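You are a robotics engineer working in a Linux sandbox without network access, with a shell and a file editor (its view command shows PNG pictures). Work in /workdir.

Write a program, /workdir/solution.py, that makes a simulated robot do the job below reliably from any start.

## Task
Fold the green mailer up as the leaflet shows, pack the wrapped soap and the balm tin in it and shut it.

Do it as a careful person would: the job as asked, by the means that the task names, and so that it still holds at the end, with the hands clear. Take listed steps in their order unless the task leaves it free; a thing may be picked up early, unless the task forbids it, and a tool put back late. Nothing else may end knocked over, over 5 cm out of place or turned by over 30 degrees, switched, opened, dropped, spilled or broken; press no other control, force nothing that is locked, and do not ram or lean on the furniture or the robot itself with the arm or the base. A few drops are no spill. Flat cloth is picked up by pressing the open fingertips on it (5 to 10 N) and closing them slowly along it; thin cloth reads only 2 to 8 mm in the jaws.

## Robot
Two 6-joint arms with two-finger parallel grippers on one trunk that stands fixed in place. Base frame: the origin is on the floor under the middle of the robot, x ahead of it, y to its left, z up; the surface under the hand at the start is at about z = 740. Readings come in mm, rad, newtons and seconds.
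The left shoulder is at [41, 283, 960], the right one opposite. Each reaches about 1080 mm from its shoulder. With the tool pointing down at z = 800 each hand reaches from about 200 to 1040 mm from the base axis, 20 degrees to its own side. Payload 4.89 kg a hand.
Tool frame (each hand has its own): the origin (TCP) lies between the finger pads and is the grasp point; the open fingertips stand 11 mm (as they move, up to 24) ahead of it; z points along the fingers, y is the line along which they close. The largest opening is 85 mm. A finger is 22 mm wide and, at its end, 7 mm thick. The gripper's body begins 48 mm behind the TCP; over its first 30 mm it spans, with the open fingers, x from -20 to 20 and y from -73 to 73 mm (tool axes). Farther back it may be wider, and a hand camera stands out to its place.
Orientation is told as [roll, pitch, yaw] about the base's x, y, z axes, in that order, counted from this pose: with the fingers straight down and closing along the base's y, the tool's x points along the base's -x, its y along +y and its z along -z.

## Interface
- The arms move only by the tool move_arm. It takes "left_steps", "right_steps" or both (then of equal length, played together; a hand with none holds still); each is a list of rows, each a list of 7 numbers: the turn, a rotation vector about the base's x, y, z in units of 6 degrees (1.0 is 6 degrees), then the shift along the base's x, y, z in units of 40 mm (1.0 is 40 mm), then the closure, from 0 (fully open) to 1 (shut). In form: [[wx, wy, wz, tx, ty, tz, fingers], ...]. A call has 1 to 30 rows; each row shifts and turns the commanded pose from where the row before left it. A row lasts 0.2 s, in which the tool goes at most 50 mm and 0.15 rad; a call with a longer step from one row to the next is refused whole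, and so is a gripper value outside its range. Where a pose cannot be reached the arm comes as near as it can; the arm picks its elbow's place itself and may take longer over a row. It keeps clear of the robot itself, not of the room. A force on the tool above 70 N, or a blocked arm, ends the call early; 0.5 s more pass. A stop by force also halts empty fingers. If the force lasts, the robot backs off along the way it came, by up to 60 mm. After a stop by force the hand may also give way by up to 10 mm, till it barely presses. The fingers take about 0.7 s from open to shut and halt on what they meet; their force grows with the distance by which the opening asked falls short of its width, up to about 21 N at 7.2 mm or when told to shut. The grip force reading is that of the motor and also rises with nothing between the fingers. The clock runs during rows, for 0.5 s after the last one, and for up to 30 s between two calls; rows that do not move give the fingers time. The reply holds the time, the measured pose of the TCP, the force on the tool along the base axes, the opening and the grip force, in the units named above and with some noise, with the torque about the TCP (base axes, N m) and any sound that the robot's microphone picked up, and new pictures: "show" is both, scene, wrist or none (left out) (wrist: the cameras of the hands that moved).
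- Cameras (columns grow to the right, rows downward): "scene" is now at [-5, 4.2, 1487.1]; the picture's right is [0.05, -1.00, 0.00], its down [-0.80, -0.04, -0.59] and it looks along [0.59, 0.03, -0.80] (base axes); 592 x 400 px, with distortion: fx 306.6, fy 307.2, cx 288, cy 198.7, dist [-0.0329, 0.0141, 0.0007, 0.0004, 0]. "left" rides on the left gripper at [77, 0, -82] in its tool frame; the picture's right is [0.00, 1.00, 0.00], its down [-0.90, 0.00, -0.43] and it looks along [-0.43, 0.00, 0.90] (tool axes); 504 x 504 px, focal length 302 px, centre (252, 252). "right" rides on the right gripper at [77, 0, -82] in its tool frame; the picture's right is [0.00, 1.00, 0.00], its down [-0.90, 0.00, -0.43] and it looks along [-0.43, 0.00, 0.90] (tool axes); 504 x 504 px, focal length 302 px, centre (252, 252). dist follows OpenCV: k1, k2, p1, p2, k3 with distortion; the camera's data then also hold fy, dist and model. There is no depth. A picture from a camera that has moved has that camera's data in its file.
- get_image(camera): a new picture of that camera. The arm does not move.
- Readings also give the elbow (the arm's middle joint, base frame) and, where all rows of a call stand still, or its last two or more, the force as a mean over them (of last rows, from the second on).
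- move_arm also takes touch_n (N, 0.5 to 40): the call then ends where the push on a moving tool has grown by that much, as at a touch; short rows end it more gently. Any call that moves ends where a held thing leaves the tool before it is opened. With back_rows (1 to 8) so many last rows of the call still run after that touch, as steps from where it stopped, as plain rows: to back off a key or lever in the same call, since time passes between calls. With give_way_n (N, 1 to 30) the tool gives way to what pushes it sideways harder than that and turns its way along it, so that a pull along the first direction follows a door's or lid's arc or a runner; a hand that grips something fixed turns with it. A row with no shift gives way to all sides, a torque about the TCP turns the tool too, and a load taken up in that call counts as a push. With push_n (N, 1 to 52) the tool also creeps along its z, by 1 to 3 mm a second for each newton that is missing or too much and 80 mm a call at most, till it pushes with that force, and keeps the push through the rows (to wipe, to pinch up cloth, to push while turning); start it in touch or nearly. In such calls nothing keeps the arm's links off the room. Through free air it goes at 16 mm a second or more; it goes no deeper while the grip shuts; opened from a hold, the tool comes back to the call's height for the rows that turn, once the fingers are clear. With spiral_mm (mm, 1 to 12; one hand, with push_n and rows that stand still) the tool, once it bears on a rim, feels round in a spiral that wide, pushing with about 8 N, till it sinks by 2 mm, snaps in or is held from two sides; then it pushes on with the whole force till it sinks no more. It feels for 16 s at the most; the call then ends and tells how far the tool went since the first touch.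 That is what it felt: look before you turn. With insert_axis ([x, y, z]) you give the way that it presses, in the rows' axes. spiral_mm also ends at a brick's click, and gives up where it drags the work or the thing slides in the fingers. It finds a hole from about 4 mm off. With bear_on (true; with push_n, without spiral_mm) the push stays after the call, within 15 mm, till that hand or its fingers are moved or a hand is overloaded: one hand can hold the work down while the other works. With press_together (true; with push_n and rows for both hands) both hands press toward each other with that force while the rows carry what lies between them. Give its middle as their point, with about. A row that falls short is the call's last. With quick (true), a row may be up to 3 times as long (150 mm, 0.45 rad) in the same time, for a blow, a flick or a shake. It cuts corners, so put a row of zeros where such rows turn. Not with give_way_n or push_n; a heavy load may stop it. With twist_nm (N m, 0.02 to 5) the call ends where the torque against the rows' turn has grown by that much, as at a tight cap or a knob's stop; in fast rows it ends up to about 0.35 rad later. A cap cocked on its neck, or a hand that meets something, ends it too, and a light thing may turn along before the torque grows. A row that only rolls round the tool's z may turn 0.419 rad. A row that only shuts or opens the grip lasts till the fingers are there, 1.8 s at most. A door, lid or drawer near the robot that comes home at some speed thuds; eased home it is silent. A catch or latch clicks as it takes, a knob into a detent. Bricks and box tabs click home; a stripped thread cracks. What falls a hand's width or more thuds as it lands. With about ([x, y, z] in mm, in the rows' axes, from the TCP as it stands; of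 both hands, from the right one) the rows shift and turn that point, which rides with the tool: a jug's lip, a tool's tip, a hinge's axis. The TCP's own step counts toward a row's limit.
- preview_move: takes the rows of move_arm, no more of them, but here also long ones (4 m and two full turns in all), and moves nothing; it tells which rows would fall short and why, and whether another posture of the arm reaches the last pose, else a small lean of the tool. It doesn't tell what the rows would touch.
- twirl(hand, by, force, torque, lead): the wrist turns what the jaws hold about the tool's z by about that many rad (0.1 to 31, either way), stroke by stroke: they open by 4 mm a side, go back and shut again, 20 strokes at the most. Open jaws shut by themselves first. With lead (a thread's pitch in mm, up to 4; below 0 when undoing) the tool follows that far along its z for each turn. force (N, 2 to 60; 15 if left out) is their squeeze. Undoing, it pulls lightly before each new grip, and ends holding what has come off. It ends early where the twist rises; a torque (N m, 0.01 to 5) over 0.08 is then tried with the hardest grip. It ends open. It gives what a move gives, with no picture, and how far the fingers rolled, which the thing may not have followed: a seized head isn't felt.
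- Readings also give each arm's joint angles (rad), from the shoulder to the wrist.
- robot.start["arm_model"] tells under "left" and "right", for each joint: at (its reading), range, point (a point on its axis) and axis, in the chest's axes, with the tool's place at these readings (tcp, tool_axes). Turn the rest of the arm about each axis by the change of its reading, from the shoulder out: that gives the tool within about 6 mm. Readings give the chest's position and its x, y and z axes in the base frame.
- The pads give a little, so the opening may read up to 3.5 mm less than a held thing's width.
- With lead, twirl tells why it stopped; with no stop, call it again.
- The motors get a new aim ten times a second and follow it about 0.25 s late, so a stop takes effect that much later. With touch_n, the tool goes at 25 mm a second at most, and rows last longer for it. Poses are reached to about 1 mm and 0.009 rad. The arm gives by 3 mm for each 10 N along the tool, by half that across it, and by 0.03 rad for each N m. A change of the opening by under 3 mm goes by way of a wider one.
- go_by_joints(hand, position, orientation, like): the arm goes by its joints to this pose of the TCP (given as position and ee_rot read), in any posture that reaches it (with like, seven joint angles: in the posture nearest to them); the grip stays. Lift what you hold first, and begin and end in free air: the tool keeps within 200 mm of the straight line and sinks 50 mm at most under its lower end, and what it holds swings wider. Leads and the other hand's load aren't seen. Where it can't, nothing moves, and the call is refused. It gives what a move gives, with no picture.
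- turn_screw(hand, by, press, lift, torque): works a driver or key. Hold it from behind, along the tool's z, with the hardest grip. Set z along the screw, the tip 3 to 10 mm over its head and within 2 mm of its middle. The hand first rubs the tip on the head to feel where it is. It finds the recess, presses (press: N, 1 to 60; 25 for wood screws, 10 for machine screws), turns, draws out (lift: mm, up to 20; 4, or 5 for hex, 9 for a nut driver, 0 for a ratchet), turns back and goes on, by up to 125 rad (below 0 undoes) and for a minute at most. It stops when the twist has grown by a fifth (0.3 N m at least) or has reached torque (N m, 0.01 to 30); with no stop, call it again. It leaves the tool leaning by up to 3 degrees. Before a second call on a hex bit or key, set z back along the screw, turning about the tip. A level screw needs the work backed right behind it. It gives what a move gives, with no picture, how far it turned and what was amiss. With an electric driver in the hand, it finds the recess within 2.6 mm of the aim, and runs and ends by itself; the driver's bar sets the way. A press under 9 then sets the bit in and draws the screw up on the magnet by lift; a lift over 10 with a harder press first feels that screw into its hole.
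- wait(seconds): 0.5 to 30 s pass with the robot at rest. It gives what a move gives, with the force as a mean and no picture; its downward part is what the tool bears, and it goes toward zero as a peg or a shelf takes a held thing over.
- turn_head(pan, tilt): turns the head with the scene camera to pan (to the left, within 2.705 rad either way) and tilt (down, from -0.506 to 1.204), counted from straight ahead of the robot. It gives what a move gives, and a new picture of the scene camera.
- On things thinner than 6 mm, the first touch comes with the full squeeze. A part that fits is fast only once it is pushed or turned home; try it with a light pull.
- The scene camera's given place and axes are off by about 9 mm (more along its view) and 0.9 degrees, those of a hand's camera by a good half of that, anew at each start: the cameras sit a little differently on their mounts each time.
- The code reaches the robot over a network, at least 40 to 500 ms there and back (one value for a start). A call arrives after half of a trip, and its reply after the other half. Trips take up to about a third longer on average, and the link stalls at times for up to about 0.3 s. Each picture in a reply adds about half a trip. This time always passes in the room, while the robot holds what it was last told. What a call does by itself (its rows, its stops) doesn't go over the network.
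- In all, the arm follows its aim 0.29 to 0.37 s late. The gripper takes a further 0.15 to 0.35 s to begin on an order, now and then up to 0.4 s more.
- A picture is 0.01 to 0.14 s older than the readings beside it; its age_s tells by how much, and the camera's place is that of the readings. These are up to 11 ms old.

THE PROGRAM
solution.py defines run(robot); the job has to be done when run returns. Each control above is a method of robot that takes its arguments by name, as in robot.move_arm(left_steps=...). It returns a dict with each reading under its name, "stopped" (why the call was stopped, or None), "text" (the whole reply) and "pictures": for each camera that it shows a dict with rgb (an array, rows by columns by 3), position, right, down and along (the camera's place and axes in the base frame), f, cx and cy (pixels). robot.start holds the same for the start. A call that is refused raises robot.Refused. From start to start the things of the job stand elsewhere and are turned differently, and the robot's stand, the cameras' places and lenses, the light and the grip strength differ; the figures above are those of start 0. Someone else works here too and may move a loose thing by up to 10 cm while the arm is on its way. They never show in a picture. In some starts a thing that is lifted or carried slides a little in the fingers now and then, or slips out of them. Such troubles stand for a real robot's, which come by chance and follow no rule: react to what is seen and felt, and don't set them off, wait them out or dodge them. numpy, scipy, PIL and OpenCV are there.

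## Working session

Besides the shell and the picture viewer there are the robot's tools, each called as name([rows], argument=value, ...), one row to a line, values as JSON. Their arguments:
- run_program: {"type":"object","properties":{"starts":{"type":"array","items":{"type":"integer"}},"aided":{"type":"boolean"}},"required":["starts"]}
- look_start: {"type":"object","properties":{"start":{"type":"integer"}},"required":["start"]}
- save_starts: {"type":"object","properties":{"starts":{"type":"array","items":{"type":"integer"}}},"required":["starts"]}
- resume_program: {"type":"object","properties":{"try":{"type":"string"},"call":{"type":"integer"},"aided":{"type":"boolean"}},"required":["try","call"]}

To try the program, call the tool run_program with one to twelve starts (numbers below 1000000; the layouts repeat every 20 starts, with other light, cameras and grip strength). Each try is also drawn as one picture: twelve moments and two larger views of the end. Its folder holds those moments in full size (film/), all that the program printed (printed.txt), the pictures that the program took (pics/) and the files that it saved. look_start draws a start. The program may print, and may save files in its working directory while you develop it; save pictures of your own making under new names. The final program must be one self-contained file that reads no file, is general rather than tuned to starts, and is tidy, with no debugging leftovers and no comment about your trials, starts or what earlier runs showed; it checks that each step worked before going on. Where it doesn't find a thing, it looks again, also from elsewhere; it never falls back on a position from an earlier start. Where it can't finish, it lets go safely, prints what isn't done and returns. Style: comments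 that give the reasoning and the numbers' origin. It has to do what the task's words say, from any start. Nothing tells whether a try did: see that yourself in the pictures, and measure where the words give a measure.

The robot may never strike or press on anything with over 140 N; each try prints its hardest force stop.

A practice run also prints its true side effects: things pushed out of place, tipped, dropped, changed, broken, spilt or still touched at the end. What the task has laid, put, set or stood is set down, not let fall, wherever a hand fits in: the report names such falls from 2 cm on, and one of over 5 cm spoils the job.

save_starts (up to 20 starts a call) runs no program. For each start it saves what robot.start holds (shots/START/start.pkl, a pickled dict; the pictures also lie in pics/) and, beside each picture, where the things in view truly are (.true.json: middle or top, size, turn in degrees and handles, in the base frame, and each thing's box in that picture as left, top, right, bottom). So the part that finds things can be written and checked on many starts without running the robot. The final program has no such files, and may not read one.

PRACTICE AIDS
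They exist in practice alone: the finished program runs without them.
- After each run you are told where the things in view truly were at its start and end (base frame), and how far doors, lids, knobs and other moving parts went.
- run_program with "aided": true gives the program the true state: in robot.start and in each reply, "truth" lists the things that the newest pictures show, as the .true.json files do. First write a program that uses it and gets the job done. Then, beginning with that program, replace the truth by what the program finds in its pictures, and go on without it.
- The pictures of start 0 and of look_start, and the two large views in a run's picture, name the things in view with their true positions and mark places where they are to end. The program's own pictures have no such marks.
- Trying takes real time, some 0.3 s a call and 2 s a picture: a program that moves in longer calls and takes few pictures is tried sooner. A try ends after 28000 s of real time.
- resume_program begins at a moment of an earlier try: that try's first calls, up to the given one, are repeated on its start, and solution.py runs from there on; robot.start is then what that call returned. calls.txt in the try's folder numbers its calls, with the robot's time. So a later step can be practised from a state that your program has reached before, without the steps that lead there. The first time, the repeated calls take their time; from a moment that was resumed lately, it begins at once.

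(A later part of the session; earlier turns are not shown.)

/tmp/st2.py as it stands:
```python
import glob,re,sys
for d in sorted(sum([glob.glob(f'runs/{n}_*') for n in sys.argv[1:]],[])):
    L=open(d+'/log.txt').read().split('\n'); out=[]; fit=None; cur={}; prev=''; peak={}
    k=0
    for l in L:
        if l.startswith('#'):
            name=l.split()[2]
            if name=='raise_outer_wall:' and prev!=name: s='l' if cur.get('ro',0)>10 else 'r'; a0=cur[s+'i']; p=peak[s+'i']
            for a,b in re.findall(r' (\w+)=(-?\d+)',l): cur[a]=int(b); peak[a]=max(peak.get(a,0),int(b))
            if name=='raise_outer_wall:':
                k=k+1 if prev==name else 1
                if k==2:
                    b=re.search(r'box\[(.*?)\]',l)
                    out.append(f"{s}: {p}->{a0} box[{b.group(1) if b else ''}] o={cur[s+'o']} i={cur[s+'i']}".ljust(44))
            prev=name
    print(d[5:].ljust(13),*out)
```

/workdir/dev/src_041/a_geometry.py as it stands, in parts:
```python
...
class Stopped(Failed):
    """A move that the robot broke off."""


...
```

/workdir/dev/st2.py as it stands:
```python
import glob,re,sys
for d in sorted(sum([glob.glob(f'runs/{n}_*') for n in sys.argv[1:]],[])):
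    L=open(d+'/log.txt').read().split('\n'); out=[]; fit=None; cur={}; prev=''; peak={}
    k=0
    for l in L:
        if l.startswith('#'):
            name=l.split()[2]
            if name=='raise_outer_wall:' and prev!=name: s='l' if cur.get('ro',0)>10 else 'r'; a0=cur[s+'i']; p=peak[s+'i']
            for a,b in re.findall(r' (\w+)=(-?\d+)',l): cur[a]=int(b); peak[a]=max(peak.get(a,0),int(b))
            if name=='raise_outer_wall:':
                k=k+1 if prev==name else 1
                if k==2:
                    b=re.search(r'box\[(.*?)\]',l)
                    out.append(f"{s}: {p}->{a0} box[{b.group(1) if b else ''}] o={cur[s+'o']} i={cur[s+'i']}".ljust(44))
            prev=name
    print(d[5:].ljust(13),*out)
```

```bash
cd /workdir; python3 dev/st2.py 041; for s in 402 405 406; do echo == $s; grep -B2 -A3 "passed its limit" runs/041_start$s/log.txt | cut -c1-140; done; for d in runs/041_*; do echo -n "$(grep -c ' lock:' $d/log.txt)/$(grep -c ' roll_in:' $d/log.txt)/$(grep -c ' back_out:' $d/log.txt)/$(grep -c ' lift_edge:' $d/log.txt) "; done
```

```text
041_start400  r: 54->24 box[] o=90 i=45                    l: 54->25 box[] o=88 i=47                   
041_start402  r: 55->24 box[] o=84 i=52                    l: 50->21 box[-2,0,0,0,0] o=90 i=43         
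041_start403  r: 58->26 box[-2,-2,0,0,0] o=83 i=56         l: 55->24 box[] o=88 i=45                   
041_start404  r: 56->25 box[] o=82 i=55                    l: 53->23 box[] o=90 i=44                   
041_start405  r: 60->27 box[] o=81 i=56                    l: 52->22 box[] o=90 i=42                   
041_start406  r: 64->28 box[] o=82 i=58                    l: 56->24 box[] o=90 i=42                   
041_start408  r: 55->24 box[-2,0,0,0,0] o=81 i=55          l: 56->25 box[-1,2,0,0,0] o=86 i=49         
041_start409  r: 58->26 box[] o=83 i=55                    l: 58->25 box[-2,1,0,1,0] o=90 i=44         
041_start413  r: 56->24 box[] o=84 i=52                    l: 53->23 box[] o=90 i=41                   
041_start416  r: 59->26 box[] o=84 i=53                    l: 55->24 box[] o=90 i=42                   
041_start418  r: 55->24 box[] o=88 i=48                    l: 53->24 box[] o=90 i=45                   
041_start419  r: 55->24 box[] o=85 i=48                    l: 56->25 box[] o=86 i=50                   
== 402
#199 t409 roll_in: Lf[-1,-2,22] rfe=89 ro=86 ri=119
#200 t410 roll_in: Lf[-1,-2,3] box[2,1,1,0,1] ro=90 rt=8 ri=136 AIMr[-7,8,14,0,6,-4,15]
  !! stopped in row 4 (left hand): the force on the tool passed its limit at 70 N (the readings are from after the stop); the commanded
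#201 t411 roll_in: Lf[-2,0,23] Rf[3,0,-0] box[2,1,0,0,0] ri=135
#202 t412 back_out: Lf[-2,0,22] box[2,1,0,0,0] ro=87 rt=6 ri=125
#203 t414 back_out: Lf[-2,-1,22] box[2,1,0,0,0] ro=49 rt=2 ri=74
== 405
#43 t101 rub: Lf[-1,0,9] Rf[1,-1,16] 
#44 t103 rub:  box[2,-1,0,1,0]  AIMl[162,4,7,-82,-1,20,0] AIMr[-162,-3,4,-82,1,-37,0]
  !! stopped in row 4 (right hand): the force on the tool passed its limit at 70 N (the readings are from after the stop); the commande
#45 t104 rub:  box[2,-1,0,1,0] 
#46 t108 withdraw:  box[2,-1,0,1,0] 
  FIT5 n=206 moved[1.3,-0.5;1.2] err[0.1,0.2,-0.2]  0.1s
== 406
#82 t163 lift_edge: Lf[-1,-10,7] Rf[1,-6,30] 
#83 t164 lift_edge: Rf[2,0,3] box[-1,3,0,0,0]  AIMl[-28,0,-49,0,1,0,0]
  !! stopped in row 2 (right hand): the force on the tool passed its limit at 70 N (the readings are from after the stop); the commande
#84 t165 lift_edge: Rf[3,1,27] box[-1,3,0,0,0] 
#85 t166 back_out: Rf[2,1,27] box[-1,3,0,0,0] 
#86 t168 back_out: Rf[2,1,27] box[-1,3,0,0,0] 
8/10/0/16 8/14/2/16 7/9/0/16 7/9/0/16 9/8/0/16 9/9/2/20 8/8/0/16 9/10/0/16 8/9/0/16 8/9/0/16 8/11/0/16 9/9/0/16 
```

```bash
cd /workdir; sed -i 's/"""A move that the robot broke off."""/"""A move that had to be broken off."""/' dev/src/a_geometry.py; cat dev/src/[a-d]_*.py > solution.py; python3 -m py_compile solution.py; python3 -m pyflakes solution.py 2>/dev/null; awk 'length>120' solution.py; grep -n -i -E "trial|run 0|debug|truth|pickle|open\(|earlier|start [0-9]" solution.py; wc solution.py; rm -rf dev/src_042; cp -r dev/src dev/src_042; cp solution.py dev/final_042.py
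```

```text
 1289  8448 66408 solution.py
```

run_program(starts=[2000,2001,2002,2003,2004,2005,2006,2007,2008,2009,2010,2011])

```text
start 2000: the program ran to its end; ended at 837 s after 366 calls; force stops 0; side effects: none; picture: runs/042_start2000/film.png
truly, at the start (base frame, mm): green mailer middle [616.0, -50.0, 741.0], turned 74.0 degrees; wrapped soap middle [428.0, 369.0, 750.0], turned 40.0 degrees; green mailer inside top [612.0, -49.0, 742.0], turned 74.0 degrees; balm tin middle [525.0, -326.0, 749.0], turned 74.0 degrees; leaflet middle [871.0, 409.0, 873.0], turned -79.0 degrees; green mailer left inner wall middle [564.0, -233.0, 741.0], turned to 0.0 degrees (shut 90.0, open 0.0); green mailer right inner wall middle [669.0, 134.0, 741.0], turned to 0.0 degrees (shut 90.0, open 0.0); green mailer left wall top middle [573.0, -201.0, 741.0], turned to 0.0 degrees (shut 90.0, open 0.0); green mailer left outer wall middle [582.0, -168.0, 741.0], turned to -0.0 degrees (shut 90.0, open 0.0); green mailer left back ear middle [502.0, -135.0, 741.0], turned to 0.0 degrees (shut 90.0, open 0.0); green mailer right wall top middle [660.0, 101.0, 741.0], turned to 0.0 degrees (shut 90.0, open 0.0); green mailer left front ear middle [668.0, -182.0, 741.0], turned to -0.0 degrees (shut 90.0, open 0.0); green mailer right outer wall middle [650.0, 69.0, 741.0], turned to -0.0 degrees (shut 90.0, open 0.0); green mailer right back ear middle [565.0, 83.0, 741.0], turned to 0.0 degrees (shut 90.0, open 0.0); green mailer left lid wing middle [418.0, -104.0, 741.0], turned to 0.0 degrees (shut 90.0, open 0.0); green mailer right lid wing middle [477.0, 101.0, 741.0], turned to 0.0 degrees (shut 90.0, open 0.0)
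truly, at the end (base frame, mm): green mailer middle [533.0, -127.0, 741.0], turned -87.0 degrees; wrapped soap middle [534.0, -109.0, 752.0], turned 2.0 degrees; balm tin middle [560.0, -171.0, 751.0], turned 91.0 degrees; green mailer right wall top middle [537.0, -216.0, 805.0], turned to 92.8 degrees (shut 90.0, open 0.0); green mailer right outer wall middle [537.0, -218.0, 773.0], turned to 89.6 degrees (shut 90.0, open 0.0); green mailer right back ear middle [569.0, -214.0, 772.0], turned to 89.5 degrees (shut 90.0, open 0.0); green mailer right lid wing middle [540.0, -206.0, 779.0], turned to 98.5 degrees (shut 90.0, open 0.0); green mailer right inner wall middle [537.0, -213.0, 773.0], turned to 86.6 degrees (shut 90.0, open 0.0); green mailer right front ear middle [504.0, -217.0, 772.0], turned to 89.5 degrees (shut 90.0, open 0.0); green mailer lid middle [537.0, -127.0, 803.0], turned to 94.4 degrees (shut 90.0, open 0.0); leaflet middle [871.0, 409.0, 873.0], turned -79.0 degrees; green mailer back wall middle [590.0, -124.0, 773.0], turned to 87.6 degrees (shut 90.0, open 0.0); green mailer tuck flap middle [480.0, -130.0, 772.0], turned to 84.8 degrees (shut 90.0, open 0.0); green mailer front wall middle [475.0, -130.0, 773.0], turned to 87.6 degrees (shut 90.0, open 0.0); green mailer left wall top middle [529.0, -38.0, 805.0], turned to 92.7 degrees (shut 90.0, open 0.0)
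truly, parts that move: green mailer left inner wall turns from 90 (shut) to 0 (open) degrees: 0 at the start, -0.1 to 129.2 on the way, 86.7 at the end; green mailer right inner wall turns from 90 (shut) to 0 (open) degrees: 0 at the start, 0 to 129.2 on the way, 86.6 at the end; green mailer left wall top turns from 90 (shut) to 0 (open) degrees: 0 at the start, 0 to 94.7 on the way, 92.7 at the end; green mailer left outer wall turns from 90 (shut) to 0 (open) degrees: -0 at the start, -0.5 to 90.5 on the way, 89.6 at the end; green mailer left back ear turns from 90 (shut) to 0 (open) degrees: 0 at the start, -35.1 to 161.3 on the way, 90 at the end; green mailer right wall top turns from 90 (shut) to 0 (open) degrees: 0 at the start, 0 to 95.6 on the way, 92.8 at the end; green mailer left front ear turns from 90 (shut) to 0 (open) degrees: -0 at the start, -30.7 to 166 on the way, 89.5 at the end; green mailer right outer wall turns from 90 (shut) to 0 (open) degrees: -0 at the start, -0 to 90.4 on the way, 89.6 at the end
The mailer is folded, packed and shut.

start 2001: the program ran to its end; ended at 731 s after 337 calls; force stops 0; side effects: none; picture: runs/042_start2001/film.png
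truly, at the start (base frame, mm): green mailer middle [446.0, -177.0, 741.0], turned 35.0 degrees; wrapped soap middle [516.0, 253.0, 750.0], turned -177.0 degrees; green mailer inside top [444.0, -174.0, 742.0], turned 35.0 degrees; balm tin middle [519.0, -487.0, 749.0], turned -77.0 degrees; green mailer right inner wall middle [603.0, -68.0, 741.0], turned to 0.0 degrees (shut 90.0, open 0.0); green mailer right wall top middle [575.0, -87.0, 741.0], turned to 0.0 degrees (shut 90.0, open 0.0); green mailer right outer wall middle [547.0, -107.0, 741.0], turned to -0.0 degrees (shut 90.0, open 0.0); green mailer right back ear middle [489.0, -42.0, 741.0], turned to 0.0 degrees (shut 90.0, open 0.0); green mailer right front ear middle [588.0, -183.0, 741.0], turned to -0.0 degrees (shut 90.0, open 0.0); green mailer right lid wing middle [432.0, 28.0, 741.0], turned to 0.0 degrees (shut 90.0, open 0.0); leaflet middle [839.0, 250.0, 873.0], turned -85.0 degrees; green mailer back wall middle [395.0, -105.0, 741.0], turned to -0.0 degrees (shut 90.0, open 0.0); green mailer front wall middle [496.0, -249.0, 741.0], turned to 0.0 degrees (shut 90.0, open 0.0); green mailer lid middle [346.0, -34.0, 741.0], turned to -0.0 degrees (shut 90.0, open 0.0); green mailer left front ear middle [403.0, -313.0, 741.0], turned to -0.0 degrees (shut 90.0, open 0.0); green mailer tuck flap middle [298.0, 35.0, 741.0], turned to 0.0 degrees (shut 90.0, open 0.0)
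truly, at the end (base frame, mm): green mailer middle [529.0, -176.0, 741.0], turned -90.0 degrees; wrapped soap middle [532.0, -159.0, 752.0], turned 179.0 degrees; green mailer inside top [533.0, -176.0, 742.0], turned -90.0 degrees; balm tin middle [555.0, -223.0, 751.0], turned -73.0 degrees; green mailer right wall top middle [529.0, -265.0, 805.0], turned to 94.6 degrees (shut 90.0, open 0.0); green mailer right lid wing middle [532.0, -255.0, 781.0], turned to 98.3 degrees (shut 90.0, open 0.0); green mailer right outer wall middle [529.0, -267.0, 773.0], turned to 89.6 degrees (shut 90.0, open 0.0); green mailer right back ear middle [562.0, -265.0, 772.0], turned to 89.5 degrees (shut 90.0, open 0.0); green mailer right inner wall middle [529.0, -262.0, 773.0], turned to 84.7 degrees (shut 90.0, open 0.0); green mailer right front ear middle [496.0, -265.0, 773.0], turned to 89.5 degrees (shut 90.0, open 0.0); green mailer lid middle [533.0, -176.0, 804.0], turned to 92.9 degrees (shut 90.0, open 0.0); leaflet middle [839.0, 250.0, 873.0], turned -85.0 degrees; green mailer back wall middle [586.0, -176.0, 773.0], turned to 87.7 degrees (shut 90.0, open 0.0); green mailer tuck flap middle [477.0, -176.0, 775.0], turned to 86.3 degrees (shut 90.0, open 0.0); green mailer front wall middle [471.0, -176.0, 773.0], turned to 86.8 degrees (shut 90.0, open 0.0); green mailer left wall top middle [529.0, -88.0, 805.0], turned to 89.0 degrees (shut 90.0, open 0.0)
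truly, parts that move: green mailer right inner wall turns from 90 (shut) to 0 (open) degrees: 0 at the start, 0 to 129.8 on the way, 84.7 at the end; green mailer right wall top turns from 90 (shut) to 0 (open) degrees: 0 at the start, 0 to 96.5 on the way, 94.6 at the end; green mailer right outer wall turns from 90 (shut) to 0 (open) degrees: -0 at the start, -0 to 90.5 on the way, 89.6 at the end; green mailer right back ear turns from 90 (shut) to 0 (open) degrees: 0 at the start, -40.9 to 161.3 on the way, 89.5 at the end; green mailer right front ear turns from 90 (shut) to 0 (open) degrees: -0 at the start, -29.7 to 163.2 on the way, 89.5 at the end; green mailer right lid wing turns from 90 (shut) to 0 (open) degrees: 0 at the start, 0 to 171.5 on the way, 98.3 at the end; green mailer back wall turns from 90 (shut) to 0 (open) degrees: -0 at the start, -0.1 to 157 on the way, 87.7 at the end; green mailer front wall turns from 90 (shut) to 0 (open) degrees: 0 at the start, 0 to 154.2 on the way, 86.8 at the end
The mailer is folded, packed and shut.

start 2002: the program ran to its end; ended at 737 s after 339 calls; force stops 0; side effects: none; picture: runs/042_start2002/film.png
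truly, at the start (base frame, mm): green mailer middle [620.0, 14.0, 741.0], turned 142.0 degrees; wrapped soap middle [702.0, 352.0, 750.0], turned -64.0 degrees; green mailer inside top [618.0, 11.0, 742.0], turned 142.0 degrees; balm tin middle [821.0, -192.0, 749.0], turned 92.0 degrees; green mailer right front ear middle [585.0, 152.0, 741.0], turned to -0.0 degrees (shut 90.0, open 0.0); green mailer left lid wing middle [595.0, -190.0, 741.0], turned to 0.0 degrees (shut 90.0, open 0.0); green mailer right wall top middle [497.0, 112.0, 741.0], turned to 0.0 degrees (shut 90.0, open 0.0); green mailer right inner wall middle [470.0, 133.0, 741.0], turned to 0.0 degrees (shut 90.0, open 0.0); green mailer right outer wall middle [524.0, 91.0, 741.0], turned to -0.0 degrees (shut 90.0, open 0.0); green mailer front wall middle [675.0, 83.0, 741.0], turned to 0.0 degrees (shut 90.0, open 0.0); green mailer left back ear middle [656.0, -124.0, 741.0], turned to 0.0 degrees (shut 90.0, open 0.0); green mailer left inner wall middle [770.0, -104.0, 741.0], turned to 0.0 degrees (shut 90.0, open 0.0); green mailer left wall top middle [744.0, -83.0, 741.0], turned to 0.0 degrees (shut 90.0, open 0.0); green mailer lid middle [512.0, -123.0, 741.0], turned to -0.0 degrees (shut 90.0, open 0.0); green mailer tuck flap middle [460.0, -188.0, 741.0], turned to -0.0 degrees (shut 90.0, open 0.0); green mailer left outer wall middle [717.0, -62.0, 741.0], turned to -0.0 degrees (shut 90.0, open 0.0)
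truly, at the end (base frame, mm): green mailer middle [561.0, -130.0, 741.0], turned -90.0 degrees; wrapped soap middle [561.0, -109.0, 752.0], turned 0.0 degrees; balm tin middle [587.0, -178.0, 751.0], turned 99.0 degrees; green mailer right wall top middle [561.0, -218.0, 805.0], turned to 92.5 degrees (shut 90.0, open 0.0); green mailer right outer wall middle [561.0, -221.0, 773.0], turned to 89.6 degrees (shut 90.0, open 0.0); green mailer right lid wing middle [563.0, -209.0, 781.0], turned to 98.2 degrees (shut 90.0, open 0.0); green mailer right inner wall middle [561.0, -216.0, 773.0], turned to 86.8 degrees (shut 90.0, open 0.0); green mailer right front ear middle [528.0, -218.0, 773.0], turned to 89.5 degrees (shut 90.0, open 0.0); green mailer right back ear middle [593.0, -218.0, 772.0], turned to 89.5 degrees (shut 90.0, open 0.0); green mailer lid middle [565.0, -130.0, 805.0], turned to 91.8 degrees (shut 90.0, open 0.0); green mailer tuck flap middle [508.0, -130.0, 776.0], turned to 87.2 degrees (shut 90.0, open 0.0); green mailer back wall middle [618.0, -130.0, 773.0], turned to 88.0 degrees (shut 90.0, open 0.0); green mailer front wall middle [503.0, -130.0, 773.0], turned to 86.2 degrees (shut 90.0, open 0.0); leaflet middle [920.0, 290.0, 873.0], turned -77.0 degrees; green mailer left wall top middle [561.0, -41.0, 805.0], turned to 92.9 degrees (shut 90.0, open 0.0)
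truly, parts that move: green mailer right front ear turns from 90 (shut) to 0 (open) degrees: -0 at the start, -27.7 to 164.4 on the way, 89.5 at the end; green mailer left lid wing turns from 90 (shut) to 0 (open) degrees: 0 at the start, 0 to 172 on the way, 98.4 at the end; green mailer right wall top turns from 90 (shut) to 0 (open) degrees: 0 at the start, -0.1 to 95.6 on the way, 92.5 at the end; green mailer right inner wall turns from 90 (shut) to 0 (open) degrees: 0 at the start, 0 to 129.2 on the way, 86.8 at the end; green mailer right outer wall turns from 90 (shut) to 0 (open) degrees: -0 at the start, -0.1 to 90.5 on the way, 89.6 at the end; green mailer front wall turns from 90 (shut) to 0 (open) degrees: 0 at the start, 0 to 153.5 on the way, 86.2 at the end; green mailer left back ear turns from 90 (shut) to 0 (open) degrees: 0 at the start, -38.4 to 162 on the way, 89.5 at the end; green mailer left inner wall turns from 90 (shut) to 0 (open) degrees: 0 at the start, 0 to 129.5 on the way, 86.4 at the end
The mailer is folded, packed and shut.

start 2003: the program ran to its end; ended at 620 s after 295 calls; force stops 0; side effects: none; picture: runs/042_start2003/film.png
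truly, at the start (base frame, mm): green mailer middle [631.0, -169.0, 741.0], turned -35.0 degrees; wrapped soap middle [486.0, 57.0, 750.0], turned 161.0 degrees; green mailer inside top [633.0, -166.0, 742.0], turned -35.0 degrees; balm tin middle [626.0, -440.0, 749.0], turned 42.0 degrees; green mailer left lid wing middle [645.0, 36.0, 741.0], turned to 0.0 degrees (shut 90.0, open 0.0); green mailer lid middle [731.0, -26.0, 741.0], turned to -0.0 degrees (shut 90.0, open 0.0); green mailer left back ear middle [588.0, -34.0, 741.0], turned to 0.0 degrees (shut 90.0, open 0.0); green mailer back wall middle [681.0, -97.0, 741.0], turned to -0.0 degrees (shut 90.0, open 0.0); green mailer tuck flap middle [779.0, 42.0, 741.0], turned to -0.0 degrees (shut 90.0, open 0.0); green mailer left outer wall middle [530.0, -99.0, 741.0], turned to -0.0 degrees (shut 90.0, open 0.0); green mailer left wall top middle [502.0, -79.0, 741.0], turned to 0.0 degrees (shut 90.0, open 0.0); green mailer right lid wing middle [819.0, -86.0, 741.0], turned to 0.0 degrees (shut 90.0, open 0.0); green mailer left inner wall middle [474.0, -60.0, 741.0], turned to 0.0 degrees (shut 90.0, open 0.0); green mailer right back ear middle [773.0, -164.0, 741.0], turned to 0.0 degrees (shut 90.0, open 0.0); green mailer left front ear middle [489.0, -175.0, 741.0], turned to -0.0 degrees (shut 90.0, open 0.0); green mailer right outer wall middle [732.0, -240.0, 741.0], turned to -0.0 degrees (shut 90.0, open 0.0)
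truly, at the end (base frame, mm): green mailer middle [568.0, -131.0, 741.0], turned -88.0 degrees; wrapped soap middle [485.0, 268.0, 750.0], turned 180.0 degrees; green mailer inside top [572.0, -131.0, 742.0], turned -88.0 degrees; balm tin middle [599.0, -177.0, 751.0], turned 58.0 degrees; green mailer right lid wing middle [630.0, -236.0, 861.0], turned to 0.1 degrees (shut 90.0, open 0.0); green mailer tuck flap middle [607.0, -130.0, 935.0], turned to 45.5 degrees (shut 90.0, open 0.0); green mailer right wall top middle [571.0, -220.0, 805.0], turned to 93.7 degrees (shut 90.0, open 0.0); green mailer right outer wall middle [571.0, -222.0, 773.0], turned to 89.6 degrees (shut 90.0, open 0.0); green mailer right front ear middle [538.0, -221.0, 773.0], turned to 89.5 degrees (shut 90.0, open 0.0); green mailer right inner wall middle [571.0, -217.0, 773.0], turned to 85.6 degrees (shut 90.0, open 0.0); green mailer right back ear middle [603.0, -219.0, 772.0], turned to 89.5 degrees (shut 90.0, open 0.0); green mailer lid middle [627.0, -129.0, 860.0], turned to 0.8 degrees (shut 90.0, open 0.0); green mailer left lid wing middle [623.0, -23.0, 861.0], turned to 0.2 degrees (shut 90.0, open 0.0); green mailer front wall middle [511.0, -133.0, 773.0], turned to 86.9 degrees (shut 90.0, open 0.0); green mailer back wall middle [625.0, -129.0, 773.0], turned to 88.3 degrees (shut 90.0, open 0.0); green mailer left wall top middle [565.0, -42.0, 805.0], turned to 92.8 degrees (shut 90.0, open 0.0)
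truly, parts that move: green mailer left lid wing turns from 90 (shut) to 0 (open) degrees: 0 at the start, 0 to 0.3 on the way, 0.2 at the end; green mailer lid turns from 90 (shut) to 0 (open) degrees: -0 at the start, -0 to 5.1 on the way, 0.8 at the end; green mailer left back ear turns from 90 (shut) to 0 (open) degrees: 0 at the start, -39.1 to 162.6 on the way, 89.5 at the end; green mailer back wall turns from 90 (shut) to 0 (open) degrees: -0 at the start, -0 to 156.5 on the way, 88.3 at the end; green mailer tuck flap turns from 90 (shut) to 0 (open) degrees: -0 at the start, -0 to 88.8 on the way, 45.5 at the end; green mailer left outer wall turns from 90 (shut) to 0 (open) degrees: -0 at the start, -0.1 to 90.5 on the way, 89.6 at the end; green mailer left wall top turns from 90 (shut) to 0 (open) degrees: 0 at the start, 0 to 93.8 on the way, 92.8 at the end; green mailer right lid wing turns from 90 (shut) to 0 (open) degrees: 0 at the start, 0 to 0.2 on the way, 0.1 at the end
Stopped, as the balm tin could not be laid in its place in the box.  Not done: pack the tin and the soap, fold the wings, shut the lid.

start 2004: the program ran to its end; ended at 759 s after 340 calls; force stops 0; side effects: none; picture: runs/042_start2004/film.png
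truly, at the start (base frame, mm): green mailer middle [504.0, -154.0, 741.0], turned -23.0 degrees; wrapped soap middle [422.0, 154.0, 750.0], turned 59.0 degrees; green mailer inside top [506.0, -151.0, 742.0], turned -23.0 degrees; balm tin middle [337.0, -281.0, 749.0], turned -16.0 degrees; green mailer right front ear middle [574.0, -279.0, 741.0], turned to -0.0 degrees (shut 90.0, open 0.0); green mailer tuck flap middle [607.0, 83.0, 741.0], turned to -0.0 degrees (shut 90.0, open 0.0); green mailer lid middle [573.0, 6.0, 741.0], turned to -0.0 degrees (shut 90.0, open 0.0); green mailer front wall middle [469.0, -235.0, 741.0], turned to 0.0 degrees (shut 90.0, open 0.0); green mailer left lid wing middle [476.0, 49.0, 741.0], turned to 0.0 degrees (shut 90.0, open 0.0); green mailer right outer wall middle [617.0, -203.0, 741.0], turned to -0.0 degrees (shut 90.0, open 0.0); green mailer right wall top middle [648.0, -217.0, 741.0], turned to 0.0 degrees (shut 90.0, open 0.0); green mailer right inner wall middle [679.0, -230.0, 741.0], turned to 0.0 degrees (shut 90.0, open 0.0); green mailer back wall middle [539.0, -74.0, 741.0], turned to -0.0 degrees (shut 90.0, open 0.0); green mailer right lid wing middle [672.0, -35.0, 741.0], turned to 0.0 degrees (shut 90.0, open 0.0); green mailer left back ear middle [434.0, -30.0, 741.0], turned to 0.0 degrees (shut 90.0, open 0.0); green mailer right back ear middle [642.0, -120.0, 741.0], turned to 0.0 degrees (shut 90.0, open 0.0)
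truly, at the end (base frame, mm): green mailer middle [522.0, -134.0, 741.0], turned -88.0 degrees; wrapped soap middle [526.0, -115.0, 752.0], turned 1.0 degrees; balm tin middle [547.0, -181.0, 751.0], turned -15.0 degrees; green mailer right wall top middle [525.0, -222.0, 805.0], turned to 93.2 degrees (shut 90.0, open 0.0); leaflet middle [786.0, 332.0, 873.0], turned -106.0 degrees; green mailer right outer wall middle [525.0, -225.0, 773.0], turned to 89.6 degrees (shut 90.0, open 0.0); green mailer right back ear middle [557.0, -221.0, 772.0], turned to 89.5 degrees (shut 90.0, open 0.0); green mailer right lid wing middle [528.0, -213.0, 780.0], turned to 97.8 degrees (shut 90.0, open 0.0); green mailer right inner wall middle [525.0, -219.0, 773.0], turned to 86.2 degrees (shut 90.0, open 0.0); green mailer right front ear middle [492.0, -223.0, 773.0], turned to 89.5 degrees (shut 90.0, open 0.0); green mailer lid middle [526.0, -133.0, 804.0], turned to 93.5 degrees (shut 90.0, open 0.0); green mailer back wall middle [580.0, -132.0, 773.0], turned to 87.5 degrees (shut 90.0, open 0.0); green mailer tuck flap middle [470.0, -135.0, 774.0], turned to 85.7 degrees (shut 90.0, open 0.0); green mailer front wall middle [464.0, -135.0, 773.0], turned to 86.2 degrees (shut 90.0, open 0.0); green mailer left wall top middle [520.0, -45.0, 805.0], turned to 92.7 degrees (shut 90.0, open 0.0)
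truly, parts that move: green mailer right front ear turns from 90 (shut) to 0 (open) degrees: -0 at the start, -27.5 to 166 on the way, 89.5 at the end; green mailer tuck flap turns from 90 (shut) to 0 (open) degrees: -0 at the start, -0 to 104.3 on the way, 85.7 at the end; green mailer lid turns from 90 (shut) to 0 (open) degrees: -0 at the start, -6 to 93.5 on the way, 93.5 at the end; green mailer front wall turns from 90 (shut) to 0 (open) degrees: 0 at the start, 0 to 153.2 on the way, 86.2 at the end; green mailer left lid wing turns from 90 (shut) to 0 (open) degrees: 0 at the start, 0 to 172 on the way, 98.6 at the end; green mailer right outer wall turns from 90 (shut) to 0 (open) degrees: -0 at the start, -0.1 to 90.5 on the way, 89.6 at the end; green mailer right wall top turns from 90 (shut) to 0 (open) degrees: 0 at the start, 0 to 95.4 on the way, 93.2 at the end; green mailer right inner wall turns from 90 (shut) to 0 (open) degrees: 0 at the start, 0 to 129 on the way, 86.2 at the end
The mailer is folded, packed and shut.

start 2005: the program ran to its end; ended at 766 s after 331 calls; force stops 0; side effects: none; picture: runs/042_start2005/film.png
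truly, at the start (base frame, mm): green mailer middle [637.0, 135.0, 741.0], turned 177.0 degrees; wrapped soap middle [677.0, 443.0, 750.0], turned -173.0 degrees; green mailer inside top [637.0, 131.0, 742.0], turned 177.0 degrees; balm tin middle [627.0, -234.0, 749.0], turned 80.0 degrees; green mailer right lid wing middle [520.0, -34.0, 741.0], turned to 0.0 degrees (shut 90.0, open 0.0); green mailer tuck flap middle [622.0, -123.0, 741.0], turned to -0.0 degrees (shut 90.0, open 0.0); green mailer lid middle [627.0, -40.0, 741.0], turned to -0.0 degrees (shut 90.0, open 0.0); green mailer right front ear middle [529.0, 228.0, 741.0], turned to -0.0 degrees (shut 90.0, open 0.0); green mailer right back ear middle [519.0, 55.0, 741.0], turned to 0.0 degrees (shut 90.0, open 0.0); green mailer front wall middle [642.0, 222.0, 741.0], turned to 0.0 degrees (shut 90.0, open 0.0); green mailer back wall middle [632.0, 47.0, 741.0], turned to -0.0 degrees (shut 90.0, open 0.0); green mailer left lid wing middle [733.0, -47.0, 741.0], turned to 0.0 degrees (shut 90.0, open 0.0); leaflet middle [917.0, 408.0, 873.0], turned -79.0 degrees; green mailer left back ear middle [745.0, 42.0, 741.0], turned to 0.0 degrees (shut 90.0, open 0.0); green mailer left front ear middle [755.0, 214.0, 741.0], turned to -0.0 degrees (shut 90.0, open 0.0); green mailer right outer wall middle [514.0, 142.0, 741.0], turned to -0.0 degrees (shut 90.0, open 0.0)
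truly, at the end (base frame, mm): green mailer middle [526.0, -133.0, 741.0], turned -90.0 degrees; wrapped soap middle [529.0, -116.0, 752.0], turned 180.0 degrees; balm tin middle [551.0, -176.0, 751.0], turned 76.0 degrees; green mailer right wall top middle [526.0, -222.0, 805.0], turned to 85.6 degrees (shut 90.0, open 0.0); green mailer right outer wall middle [526.0, -224.0, 773.0], turned to 89.6 degrees (shut 90.0, open 0.0); green mailer right lid wing middle [528.0, -212.0, 780.0], turned to 98.2 degrees (shut 90.0, open 0.0); green mailer right inner wall middle [526.0, -219.0, 774.0], turned to 93.7 degrees (shut 90.0, open 0.0); green mailer right front ear middle [493.0, -222.0, 773.0], turned to 89.5 degrees (shut 90.0, open 0.0); green mailer lid middle [529.0, -133.0, 804.0], turned to 92.9 degrees (shut 90.0, open 0.0); green mailer back wall middle [583.0, -134.0, 773.0], turned to 88.3 degrees (shut 90.0, open 0.0); green mailer tuck flap middle [473.0, -133.0, 774.0], turned to 86.4 degrees (shut 90.0, open 0.0); green mailer front wall middle [469.0, -133.0, 773.0], turned to 87.0 degrees (shut 90.0, open 0.0); leaflet middle [917.0, 408.0, 873.0], turned -79.0 degrees; green mailer left wall top middle [527.0, -44.0, 805.0], turned to 91.3 degrees (shut 90.0, open 0.0)
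truly, parts that move: green mailer right lid wing turns from 90 (shut) to 0 (open) degrees: 0 at the start, 0 to 171.1 on the way, 98.2 at the end; green mailer tuck flap turns from 90 (shut) to 0 (open) degrees: -0 at the start, -0 to 106.4 on the way, 86.4 at the end; green mailer lid turns from 90 (shut) to 0 (open) degrees: -0 at the start, -4.3 to 92.9 on the way, 92.9 at the end; green mailer right front ear turns from 90 (shut) to 0 (open) degrees: -0 at the start, -30.1 to 165.4 on the way, 89.5 at the end; green mailer right back ear turns from 90 (shut) to 0 (open) degrees: 0 at the start, -40.4 to 161.4 on the way, 89.5 at the end; green mailer front wall turns from 90 (shut) to 0 (open) degrees: 0 at the start, 0 to 154.3 on the way, 87 at the end; green mailer back wall turns from 90 (shut) to 0 (open) degrees: -0 at the start, -0.1 to 156.8 on the way, 88.3 at the end; green mailer left lid wing turns from 90 (shut) to 0 (open) degrees: 0 at the start, 0 to 171.5 on the way, 98.2 at the end
The mailer is folded, packed and shut.

start 2006: the program ran to its end; ended at 712 s after 331 calls; force stops 0; side effects: none; picture: runs/042_start2006/film.png
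truly, at the start (base frame, mm): green mailer middle [522.0, -26.0, 741.0], turned -82.0 degrees; wrapped soap middle [431.0, 237.0, 750.0], turned -143.0 degrees; green mailer inside top [526.0, -25.0, 742.0], turned -82.0 degrees; balm tin middle [432.0, -360.0, 749.0], turned -89.0 degrees; green mailer left inner wall middle [495.0, 163.0, 741.0], turned to 0.0 degrees (shut 90.0, open 0.0); green mailer left wall top middle [500.0, 130.0, 741.0], turned to 0.0 degrees (shut 90.0, open 0.0); green mailer left outer wall middle [504.0, 96.0, 741.0], turned to -0.0 degrees (shut 90.0, open 0.0); green mailer left back ear middle [591.0, 98.0, 741.0], turned to 0.0 degrees (shut 90.0, open 0.0); green mailer left front ear middle [420.0, 74.0, 741.0], turned to -0.0 degrees (shut 90.0, open 0.0); green mailer left lid wing middle [681.0, 104.0, 741.0], turned to 0.0 degrees (shut 90.0, open 0.0); green mailer right inner wall middle [548.0, -215.0, 741.0], turned to 0.0 degrees (shut 90.0, open 0.0); green mailer back wall middle [609.0, -14.0, 741.0], turned to -0.0 degrees (shut 90.0, open 0.0); green mailer right wall top middle [544.0, -182.0, 741.0], turned to 0.0 degrees (shut 90.0, open 0.0); leaflet middle [794.0, 360.0, 873.0], turned -108.0 degrees; green mailer right back ear middle [623.0, -126.0, 741.0], turned to 0.0 degrees (shut 90.0, open 0.0); green mailer front wall middle [435.0, -38.0, 741.0], turned to 0.0 degrees (shut 90.0, open 0.0)
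truly, at the end (base frame, mm): green mailer middle [527.0, -128.0, 741.0], turned -91.0 degrees; wrapped soap middle [531.0, -109.0, 752.0], turned 178.0 degrees; balm tin middle [551.0, -173.0, 751.0], turned -86.0 degrees; green mailer right wall top middle [524.0, -217.0, 805.0], turned to 84.8 degrees (shut 90.0, open 0.0); leaflet middle [794.0, 360.0, 873.0], turned -108.0 degrees; green mailer right outer wall middle [524.0, -219.0, 773.0], turned to 89.6 degrees (shut 90.0, open 0.0); green mailer right lid wing middle [526.0, -208.0, 781.0], turned to 96.7 degrees (shut 90.0, open 0.0); green mailer right inner wall middle [524.0, -214.0, 774.0], turned to 94.5 degrees (shut 90.0, open 0.0); green mailer right front ear middle [492.0, -216.0, 773.0], turned to 89.5 degrees (shut 90.0, open 0.0); green mailer lid middle [529.0, -128.0, 805.0], turned to 91.3 degrees (shut 90.0, open 0.0); green mailer back wall middle [583.0, -130.0, 773.0], turned to 88.8 degrees (shut 90.0, open 0.0); green mailer tuck flap middle [473.0, -127.0, 776.0], turned to 87.9 degrees (shut 90.0, open 0.0); green mailer front wall middle [469.0, -127.0, 773.0], turned to 87.0 degrees (shut 90.0, open 0.0); green mailer left wall top middle [529.0, -40.0, 805.0], turned to 93.4 degrees (shut 90.0, open 0.0)
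truly, parts that move: green mailer left inner wall turns from 90 (shut) to 0 (open) degrees: 0 at the start, -0.1 to 128.7 on the way, 86 at the end; green mailer left wall top turns from 90 (shut) to 0 (open) degrees: 0 at the start, -0.1 to 95.4 on the way, 93.4 at the end; green mailer left outer wall turns from 90 (shut) to 0 (open) degrees: -0 at the start, -0.5 to 90.4 on the way, 89.6 at the end; green mailer left back ear turns from 90 (shut) to 0 (open) degrees: 0 at the start, -41.1 to 164.9 on the way, 89.5 at the end; green mailer left front ear turns from 90 (shut) to 0 (open) degrees: -0 at the start, -30.2 to 165.3 on the way, 89.5 at the end; green mailer left lid wing turns from 90 (shut) to 0 (open) degrees: 0 at the start, 0 to 170.5 on the way, 97.3 at the end; green mailer right inner wall turns from 90 (shut) to 0 (open) degrees: 0 at the start, -0.1 to 127.6 on the way, 94.5 at the end; green mailer back wall turns from 90 (shut) to 0 (open) degrees: -0 at the start, -0 to 157 on the way, 88.8 at the end
The mailer is folded, packed and shut.

start 2007: the program ran to its end; ended at 675 s after 325 calls; force stops 0; side effects: none; picture: runs/042_start2007/film.png
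truly, at the start (base frame, mm): green mailer middle [653.0, 157.0, 741.0], turned -131.0 degrees; wrapped soap middle [598.0, 389.0, 750.0], turned 39.0 degrees; green mailer inside top [656.0, 155.0, 742.0], turned -131.0 degrees; balm tin middle [569.0, -237.0, 749.0], turned -54.0 degrees; green mailer right inner wall middle [529.0, 12.0, 741.0], turned to 0.0 degrees (shut 90.0, open 0.0); green mailer right wall top middle [551.0, 38.0, 741.0], turned to 0.0 degrees (shut 90.0, open 0.0); green mailer right back ear middle [645.0, 15.0, 741.0], turned to 0.0 degrees (shut 90.0, open 0.0); green mailer right outer wall middle [573.0, 64.0, 741.0], turned to -0.0 degrees (shut 90.0, open 0.0); green mailer left front ear middle [661.0, 299.0, 741.0], turned to -0.0 degrees (shut 90.0, open 0.0); green mailer right lid wing middle [717.0, -38.0, 741.0], turned to 0.0 degrees (shut 90.0, open 0.0); green mailer right front ear middle [514.0, 127.0, 741.0], turned to -0.0 degrees (shut 90.0, open 0.0); green mailer front wall middle [587.0, 214.0, 741.0], turned to 0.0 degrees (shut 90.0, open 0.0); green mailer left wall top middle [755.0, 277.0, 741.0], turned to 0.0 degrees (shut 90.0, open 0.0); green mailer left outer wall middle [733.0, 251.0, 741.0], turned to -0.0 degrees (shut 90.0, open 0.0); green mailer left inner wall middle [777.0, 302.0, 741.0], turned to 0.0 degrees (shut 90.0, open 0.0); green mailer back wall middle [720.0, 100.0, 741.0], turned to -0.0 degrees (shut 90.0, open 0.0)
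truly, at the end (base frame, mm): green mailer middle [533.0, -118.0, 741.0], turned -91.0 degrees; wrapped soap middle [536.0, -99.0, 752.0], turned -1.0 degrees; balm tin middle [556.0, -160.0, 751.0], turned -56.0 degrees; green mailer right wall top middle [532.0, -207.0, 805.0], turned to 93.1 degrees (shut 90.0, open 0.0); green mailer right outer wall middle [532.0, -209.0, 773.0], turned to 89.6 degrees (shut 90.0, open 0.0); green mailer right lid wing middle [534.0, -199.0, 780.0], turned to 95.1 degrees (shut 90.0, open 0.0); green mailer right back ear middle [564.0, -207.0, 772.0], turned to 89.5 degrees (shut 90.0, open 0.0); green mailer right inner wall middle [532.0, -204.0, 773.0], turned to 86.3 degrees (shut 90.0, open 0.0); green mailer right front ear middle [499.0, -206.0, 773.0], turned to 89.5 degrees (shut 90.0, open 0.0); green mailer lid middle [536.0, -118.0, 804.0], turned to 92.1 degrees (shut 90.0, open 0.0); green mailer back wall middle [590.0, -119.0, 773.0], turned to 88.4 degrees (shut 90.0, open 0.0); green mailer tuck flap middle [480.0, -118.0, 775.0], turned to 87.1 degrees (shut 90.0, open 0.0); green mailer front wall middle [475.0, -117.0, 773.0], turned to 86.8 degrees (shut 90.0, open 0.0); green mailer left wall top middle [534.0, -29.0, 805.0], turned to 93.8 degrees (shut 90.0, open 0.0); green mailer left outer wall middle [534.0, -27.0, 773.0], turned to 89.6 degrees (shut 90.0, open 0.0)
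truly, parts that move: green mailer right inner wall turns from 90 (shut) to 0 (open) degrees: 0 at the start, 0 to 128.9 on the way, 86.3 at the end; green mailer right wall top turns from 90 (shut) to 0 (open) degrees: 0 at the start, 0 to 95.5 on the way, 93.1 at the end; green mailer right back ear turns from 90 (shut) to 0 (open) degrees: 0 at the start, -39.4 to 162.3 on the way, 89.5 at the end; green mailer right outer wall turns from 90 (shut) to 0 (open) degrees: -0 at the start, -0.1 to 90.4 on the way, 89.6 at the end; green mailer left front ear turns from 90 (shut) to 0 (open) degrees: -0 at the start, -31.5 to 166.5 on the way, 89.5 at the end; green mailer right lid wing turns from 90 (shut) to 0 (open) degrees: 0 at the start, 0 to 167.3 on the way, 95.1 at the end; green mailer right front ear turns from 90 (shut) to 0 (open) degrees: -0 at the start, -31.4 to 166.1 on the way, 89.5 at the end; green mailer front wall turns from 90 (shut) to 0 (open) degrees: 0 at the start, 0 to 154.7 on the way, 86.8 at the end
The mailer is folded, packed and shut.

start 2008: the program ran to its end; ended at 620 s after 316 calls; force stops 0; side effects: none; picture: runs/042_start2008/film.png
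truly, at the start (base frame, mm): green mailer middle [636.0, 109.0, 741.0], turned -151.0 degrees; wrapped soap middle [526.0, 391.0, 750.0], turned 51.0 degrees; green mailer inside top [638.0, 105.0, 742.0], turned -151.0 degrees; balm tin middle [625.0, -194.0, 749.0], turned 120.0 degrees; green mailer right lid wing middle [628.0, -97.0, 741.0], turned to 0.0 degrees (shut 90.0, open 0.0); green mailer right back ear middle [579.0, -22.0, 741.0], turned to 0.0 degrees (shut 90.0, open 0.0); green mailer lid middle [721.0, -44.0, 741.0], turned to -0.0 degrees (shut 90.0, open 0.0); green mailer tuck flap middle [761.0, -118.0, 741.0], turned to -0.0 degrees (shut 90.0, open 0.0); green mailer back wall middle [679.0, 31.0, 741.0], turned to -0.0 degrees (shut 90.0, open 0.0); green mailer right outer wall middle [529.0, 49.0, 741.0], turned to -0.0 degrees (shut 90.0, open 0.0); green mailer right wall top middle [499.0, 32.0, 741.0], turned to 0.0 degrees (shut 90.0, open 0.0); green mailer right inner wall middle [469.0, 16.0, 741.0], turned to 0.0 degrees (shut 90.0, open 0.0); green mailer left lid wing middle [815.0, 6.0, 741.0], turned to 0.0 degrees (shut 90.0, open 0.0); green mailer left back ear middle [777.0, 88.0, 741.0], turned to 0.0 degrees (shut 90.0, open 0.0); green mailer right front ear middle [495.0, 129.0, 741.0], turned to -0.0 degrees (shut 90.0, open 0.0); green mailer left front ear middle [693.0, 239.0, 741.0], turned to -0.0 degrees (shut 90.0, open 0.0)
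truly, at the end (base frame, mm): green mailer middle [559.0, -133.0, 741.0], turned -92.0 degrees; wrapped soap middle [562.0, -114.0, 752.0], turned -1.0 degrees; balm tin middle [584.0, -179.0, 751.0], turned 125.0 degrees; green mailer right wall top middle [556.0, -221.0, 805.0], turned to 84.6 degrees (shut 90.0, open 0.0); green mailer right outer wall middle [556.0, -224.0, 773.0], turned to 89.6 degrees (shut 90.0, open 0.0); green mailer right lid wing middle [558.0, -213.0, 781.0], turned to 96.1 degrees (shut 90.0, open 0.0); green mailer right inner wall middle [556.0, -219.0, 774.0], turned to 94.7 degrees (shut 90.0, open 0.0); green mailer right front ear middle [523.0, -220.0, 773.0], turned to 89.5 degrees (shut 90.0, open 0.0); green mailer lid middle [561.0, -133.0, 805.0], turned to 91.3 degrees (shut 90.0, open 0.0); green mailer back wall middle [615.0, -134.0, 773.0], turned to 88.9 degrees (shut 90.0, open 0.0); green mailer tuck flap middle [505.0, -131.0, 775.0], turned to 87.8 degrees (shut 90.0, open 0.0); green mailer front wall middle [500.0, -131.0, 773.0], turned to 86.1 degrees (shut 90.0, open 0.0); green mailer left wall top middle [561.0, -44.0, 805.0], turned to 91.1 degrees (shut 90.0, open 0.0)
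truly, parts that move: green mailer right lid wing turns from 90 (shut) to 0 (open) degrees: 0 at the start, 0 to 169.7 on the way, 96.1 at the end; green mailer right back ear turns from 90 (shut) to 0 (open) degrees: 0 at the start, -41 to 160.1 on the way, 89.5 at the end; green mailer lid turns from 90 (shut) to 0 (open) degrees: -0 at the start, -6.8 to 91.4 on the way, 91.3 at the end; green mailer tuck flap turns from 90 (shut) to 0 (open) degrees: -0 at the start, -0 to 106.1 on the way, 87.8 at the end; green mailer back wall turns from 90 (shut) to 0 (open) degrees: -0 at the start, -0 to 156.9 on the way, 88.9 at the end; green mailer right outer wall turns from 90 (shut) to 0 (open) degrees: -0 at the start, -0.1 to 90.5 on the way, 89.6 at the end; green mailer right wall top turns from 90 (shut) to 0 (open) degrees: 0 at the start, 0 to 88.3 on the way, 84.6 at the end; green mailer right inner wall turns from 90 (shut) to 0 (open) degrees: 0 at the start, 0 to 129.7 on the way, 94.7 at the end
The mailer is folded, packed and shut.

start 2009: the program ran to its end; ended at 737 s after 323 calls; force stops 0; side effects: none; picture: runs/042_start2009/film.png
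truly, at the start (base frame, mm): green mailer middle [588.0, 13.0, 741.0], turned -106.0 degrees; wrapped soap middle [618.0, 370.0, 750.0], turned -75.0 degrees; green mailer inside top [592.0, 12.0, 742.0], turned -106.0 degrees; balm tin middle [582.0, -242.0, 749.0], turned 21.0 degrees; green mailer right inner wall middle [534.0, -170.0, 741.0], turned to 0.0 degrees (shut 90.0, open 0.0); green mailer right wall top middle [543.0, -138.0, 741.0], turned to 0.0 degrees (shut 90.0, open 0.0); green mailer right back ear middle [639.0, -120.0, 741.0], turned to 0.0 degrees (shut 90.0, open 0.0); green mailer right outer wall middle [553.0, -105.0, 741.0], turned to -0.0 degrees (shut 90.0, open 0.0); green mailer right lid wing middle [726.0, -139.0, 741.0], turned to 0.0 degrees (shut 90.0, open 0.0); green mailer right front ear middle [473.0, -71.0, 741.0], turned to -0.0 degrees (shut 90.0, open 0.0); green mailer back wall middle [672.0, -12.0, 741.0], turned to -0.0 degrees (shut 90.0, open 0.0); green mailer lid middle [756.0, -36.0, 741.0], turned to -0.0 degrees (shut 90.0, open 0.0); green mailer front wall middle [504.0, 38.0, 741.0], turned to 0.0 degrees (shut 90.0, open 0.0); green mailer left inner wall middle [642.0, 197.0, 741.0], turned to 0.0 degrees (shut 90.0, open 0.0); green mailer tuck flap middle [836.0, -60.0, 741.0], turned to -0.0 degrees (shut 90.0, open 0.0); green mailer left wall top middle [632.0, 164.0, 741.0], turned to 0.0 degrees (shut 90.0, open 0.0)
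truly, at the end (base frame, mm): green mailer middle [562.0, -127.0, 741.0], turned -88.0 degrees; wrapped soap middle [565.0, -107.0, 752.0], turned 1.0 degrees; green mailer inside top [566.0, -127.0, 742.0], turned -88.0 degrees; balm tin middle [589.0, -171.0, 751.0], turned 28.0 degrees; green mailer right wall top middle [565.0, -216.0, 805.0], turned to 93.1 degrees (shut 90.0, open 0.0); green mailer right outer wall middle [565.0, -218.0, 773.0], turned to 89.6 degrees (shut 90.0, open 0.0); green mailer right front ear middle [532.0, -217.0, 773.0], turned to 89.5 degrees (shut 90.0, open 0.0); green mailer right lid wing middle [568.0, -207.0, 779.0], turned to 96.7 degrees (shut 90.0, open 0.0); green mailer right inner wall middle [565.0, -213.0, 773.0], turned to 86.4 degrees (shut 90.0, open 0.0); green mailer right back ear middle [597.0, -215.0, 772.0], turned to 89.5 degrees (shut 90.0, open 0.0); green mailer lid middle [565.0, -127.0, 803.0], turned to 94.2 degrees (shut 90.0, open 0.0); green mailer tuck flap middle [509.0, -129.0, 772.0], turned to 85.1 degrees (shut 90.0, open 0.0); green mailer front wall middle [504.0, -129.0, 773.0], turned to 86.8 degrees (shut 90.0, open 0.0); green mailer back wall middle [619.0, -126.0, 773.0], turned to 87.9 degrees (shut 90.0, open 0.0); green mailer left wall top middle [559.0, -39.0, 805.0], turned to 93.3 degrees (shut 90.0, open 0.0)
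truly, parts that move: green mailer right inner wall turns from 90 (shut) to 0 (open) degrees: 0 at the start, 0 to 129.4 on the way, 86.4 at the end; green mailer right wall top turns from 90 (shut) to 0 (open) degrees: 0 at the start, 0 to 95.3 on the way, 93.1 at the end; green mailer right back ear turns from 90 (shut) to 0 (open) degrees: 0 at the start, -40.8 to 162.5 on the way, 89.5 at the end; green mailer right outer wall turns from 90 (shut) to 0 (open) degrees: -0 at the start, -0.1 to 90.5 on the way, 89.6 at the end; green mailer right lid wing turns from 90 (shut) to 0 (open) degrees: 0 at the start, 0 to 169 on the way, 96.7 at the end; green mailer right front ear turns from 90 (shut) to 0 (open) degrees: -0 at the start, -28.6 to 165.9 on the way, 89.5 at the end; green mailer back wall turns from 90 (shut) to 0 (open) degrees: -0 at the start, -0 to 157 on the way, 87.9 at the end; green mailer lid turns from 90 (shut) to 0 (open) degrees: -0 at the start, -7.1 to 94.2 on the way, 94.2 at the end
The mailer is folded, packed and shut.

start 2010: the program ran to its end; ended at 749 s after 311 calls; force stops 0; side effects: none; picture: runs/042_start2010/film.png
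truly, at the start (base frame, mm): green mailer middle [473.0, -90.0, 741.0], turned -75.0 degrees; wrapped soap middle [512.0, 346.0, 750.0], turned 94.0 degrees; green mailer inside top [477.0, -89.0, 742.0], turned -75.0 degrees; balm tin middle [527.0, -398.0, 749.0], turned -146.0 degrees; green mailer left lid wing middle [615.0, 59.0, 741.0], turned to 0.0 degrees (shut 90.0, open 0.0); green mailer left back ear middle [527.0, 42.0, 741.0], turned to 0.0 degrees (shut 90.0, open 0.0); green mailer left inner wall middle [423.0, 94.0, 741.0], turned to 0.0 degrees (shut 90.0, open 0.0); leaflet middle [805.0, 392.0, 873.0], turned -92.0 degrees; green mailer left wall top middle [432.0, 62.0, 741.0], turned to 0.0 degrees (shut 90.0, open 0.0); green mailer lid middle [642.0, -44.0, 741.0], turned to -0.0 degrees (shut 90.0, open 0.0); green mailer left outer wall middle [441.0, 29.0, 741.0], turned to -0.0 degrees (shut 90.0, open 0.0); green mailer tuck flap middle [723.0, -22.0, 741.0], turned to -0.0 degrees (shut 90.0, open 0.0); green mailer right inner wall middle [523.0, -274.0, 741.0], turned to 0.0 degrees (shut 90.0, open 0.0); green mailer back wall middle [558.0, -67.0, 741.0], turned to -0.0 degrees (shut 90.0, open 0.0); green mailer right wall top middle [514.0, -242.0, 741.0], turned to 0.0 degrees (shut 90.0, open 0.0); green mailer right outer wall middle [505.0, -209.0, 741.0], turned to -0.0 degrees (shut 90.0, open 0.0)
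truly, at the end (base frame, mm): green mailer middle [523.0, -125.0, 741.0], turned -94.0 degrees; wrapped soap middle [527.0, -104.0, 752.0], turned 176.0 degrees; balm tin middle [545.0, -172.0, 751.0], turned -148.0 degrees; green mailer right wall top middle [516.0, -214.0, 805.0], turned to 92.7 degrees (shut 90.0, open 0.0); leaflet middle [805.0, 392.0, 873.0], turned -92.0 degrees; green mailer right back ear middle [549.0, -216.0, 772.0], turned to 89.5 degrees (shut 90.0, open 0.0); green mailer right outer wall middle [516.0, -216.0, 773.0], turned to 89.6 degrees (shut 90.0, open 0.0); green mailer right lid wing middle [520.0, -205.0, 780.0], turned to 98.1 degrees (shut 90.0, open 0.0); green mailer right inner wall middle [517.0, -211.0, 773.0], turned to 86.7 degrees (shut 90.0, open 0.0); green mailer right front ear middle [484.0, -212.0, 773.0], turned to 89.5 degrees (shut 90.0, open 0.0); green mailer lid middle [526.0, -126.0, 804.0], turned to 93.4 degrees (shut 90.0, open 0.0); green mailer back wall middle [580.0, -129.0, 773.0], turned to 87.6 degrees (shut 90.0, open 0.0); green mailer tuck flap middle [470.0, -122.0, 774.0], turned to 85.8 degrees (shut 90.0, open 0.0); green mailer front wall middle [465.0, -121.0, 773.0], turned to 86.8 degrees (shut 90.0, open 0.0); green mailer left wall top middle [529.0, -37.0, 805.0], turned to 91.8 degrees (shut 90.0, open 0.0)
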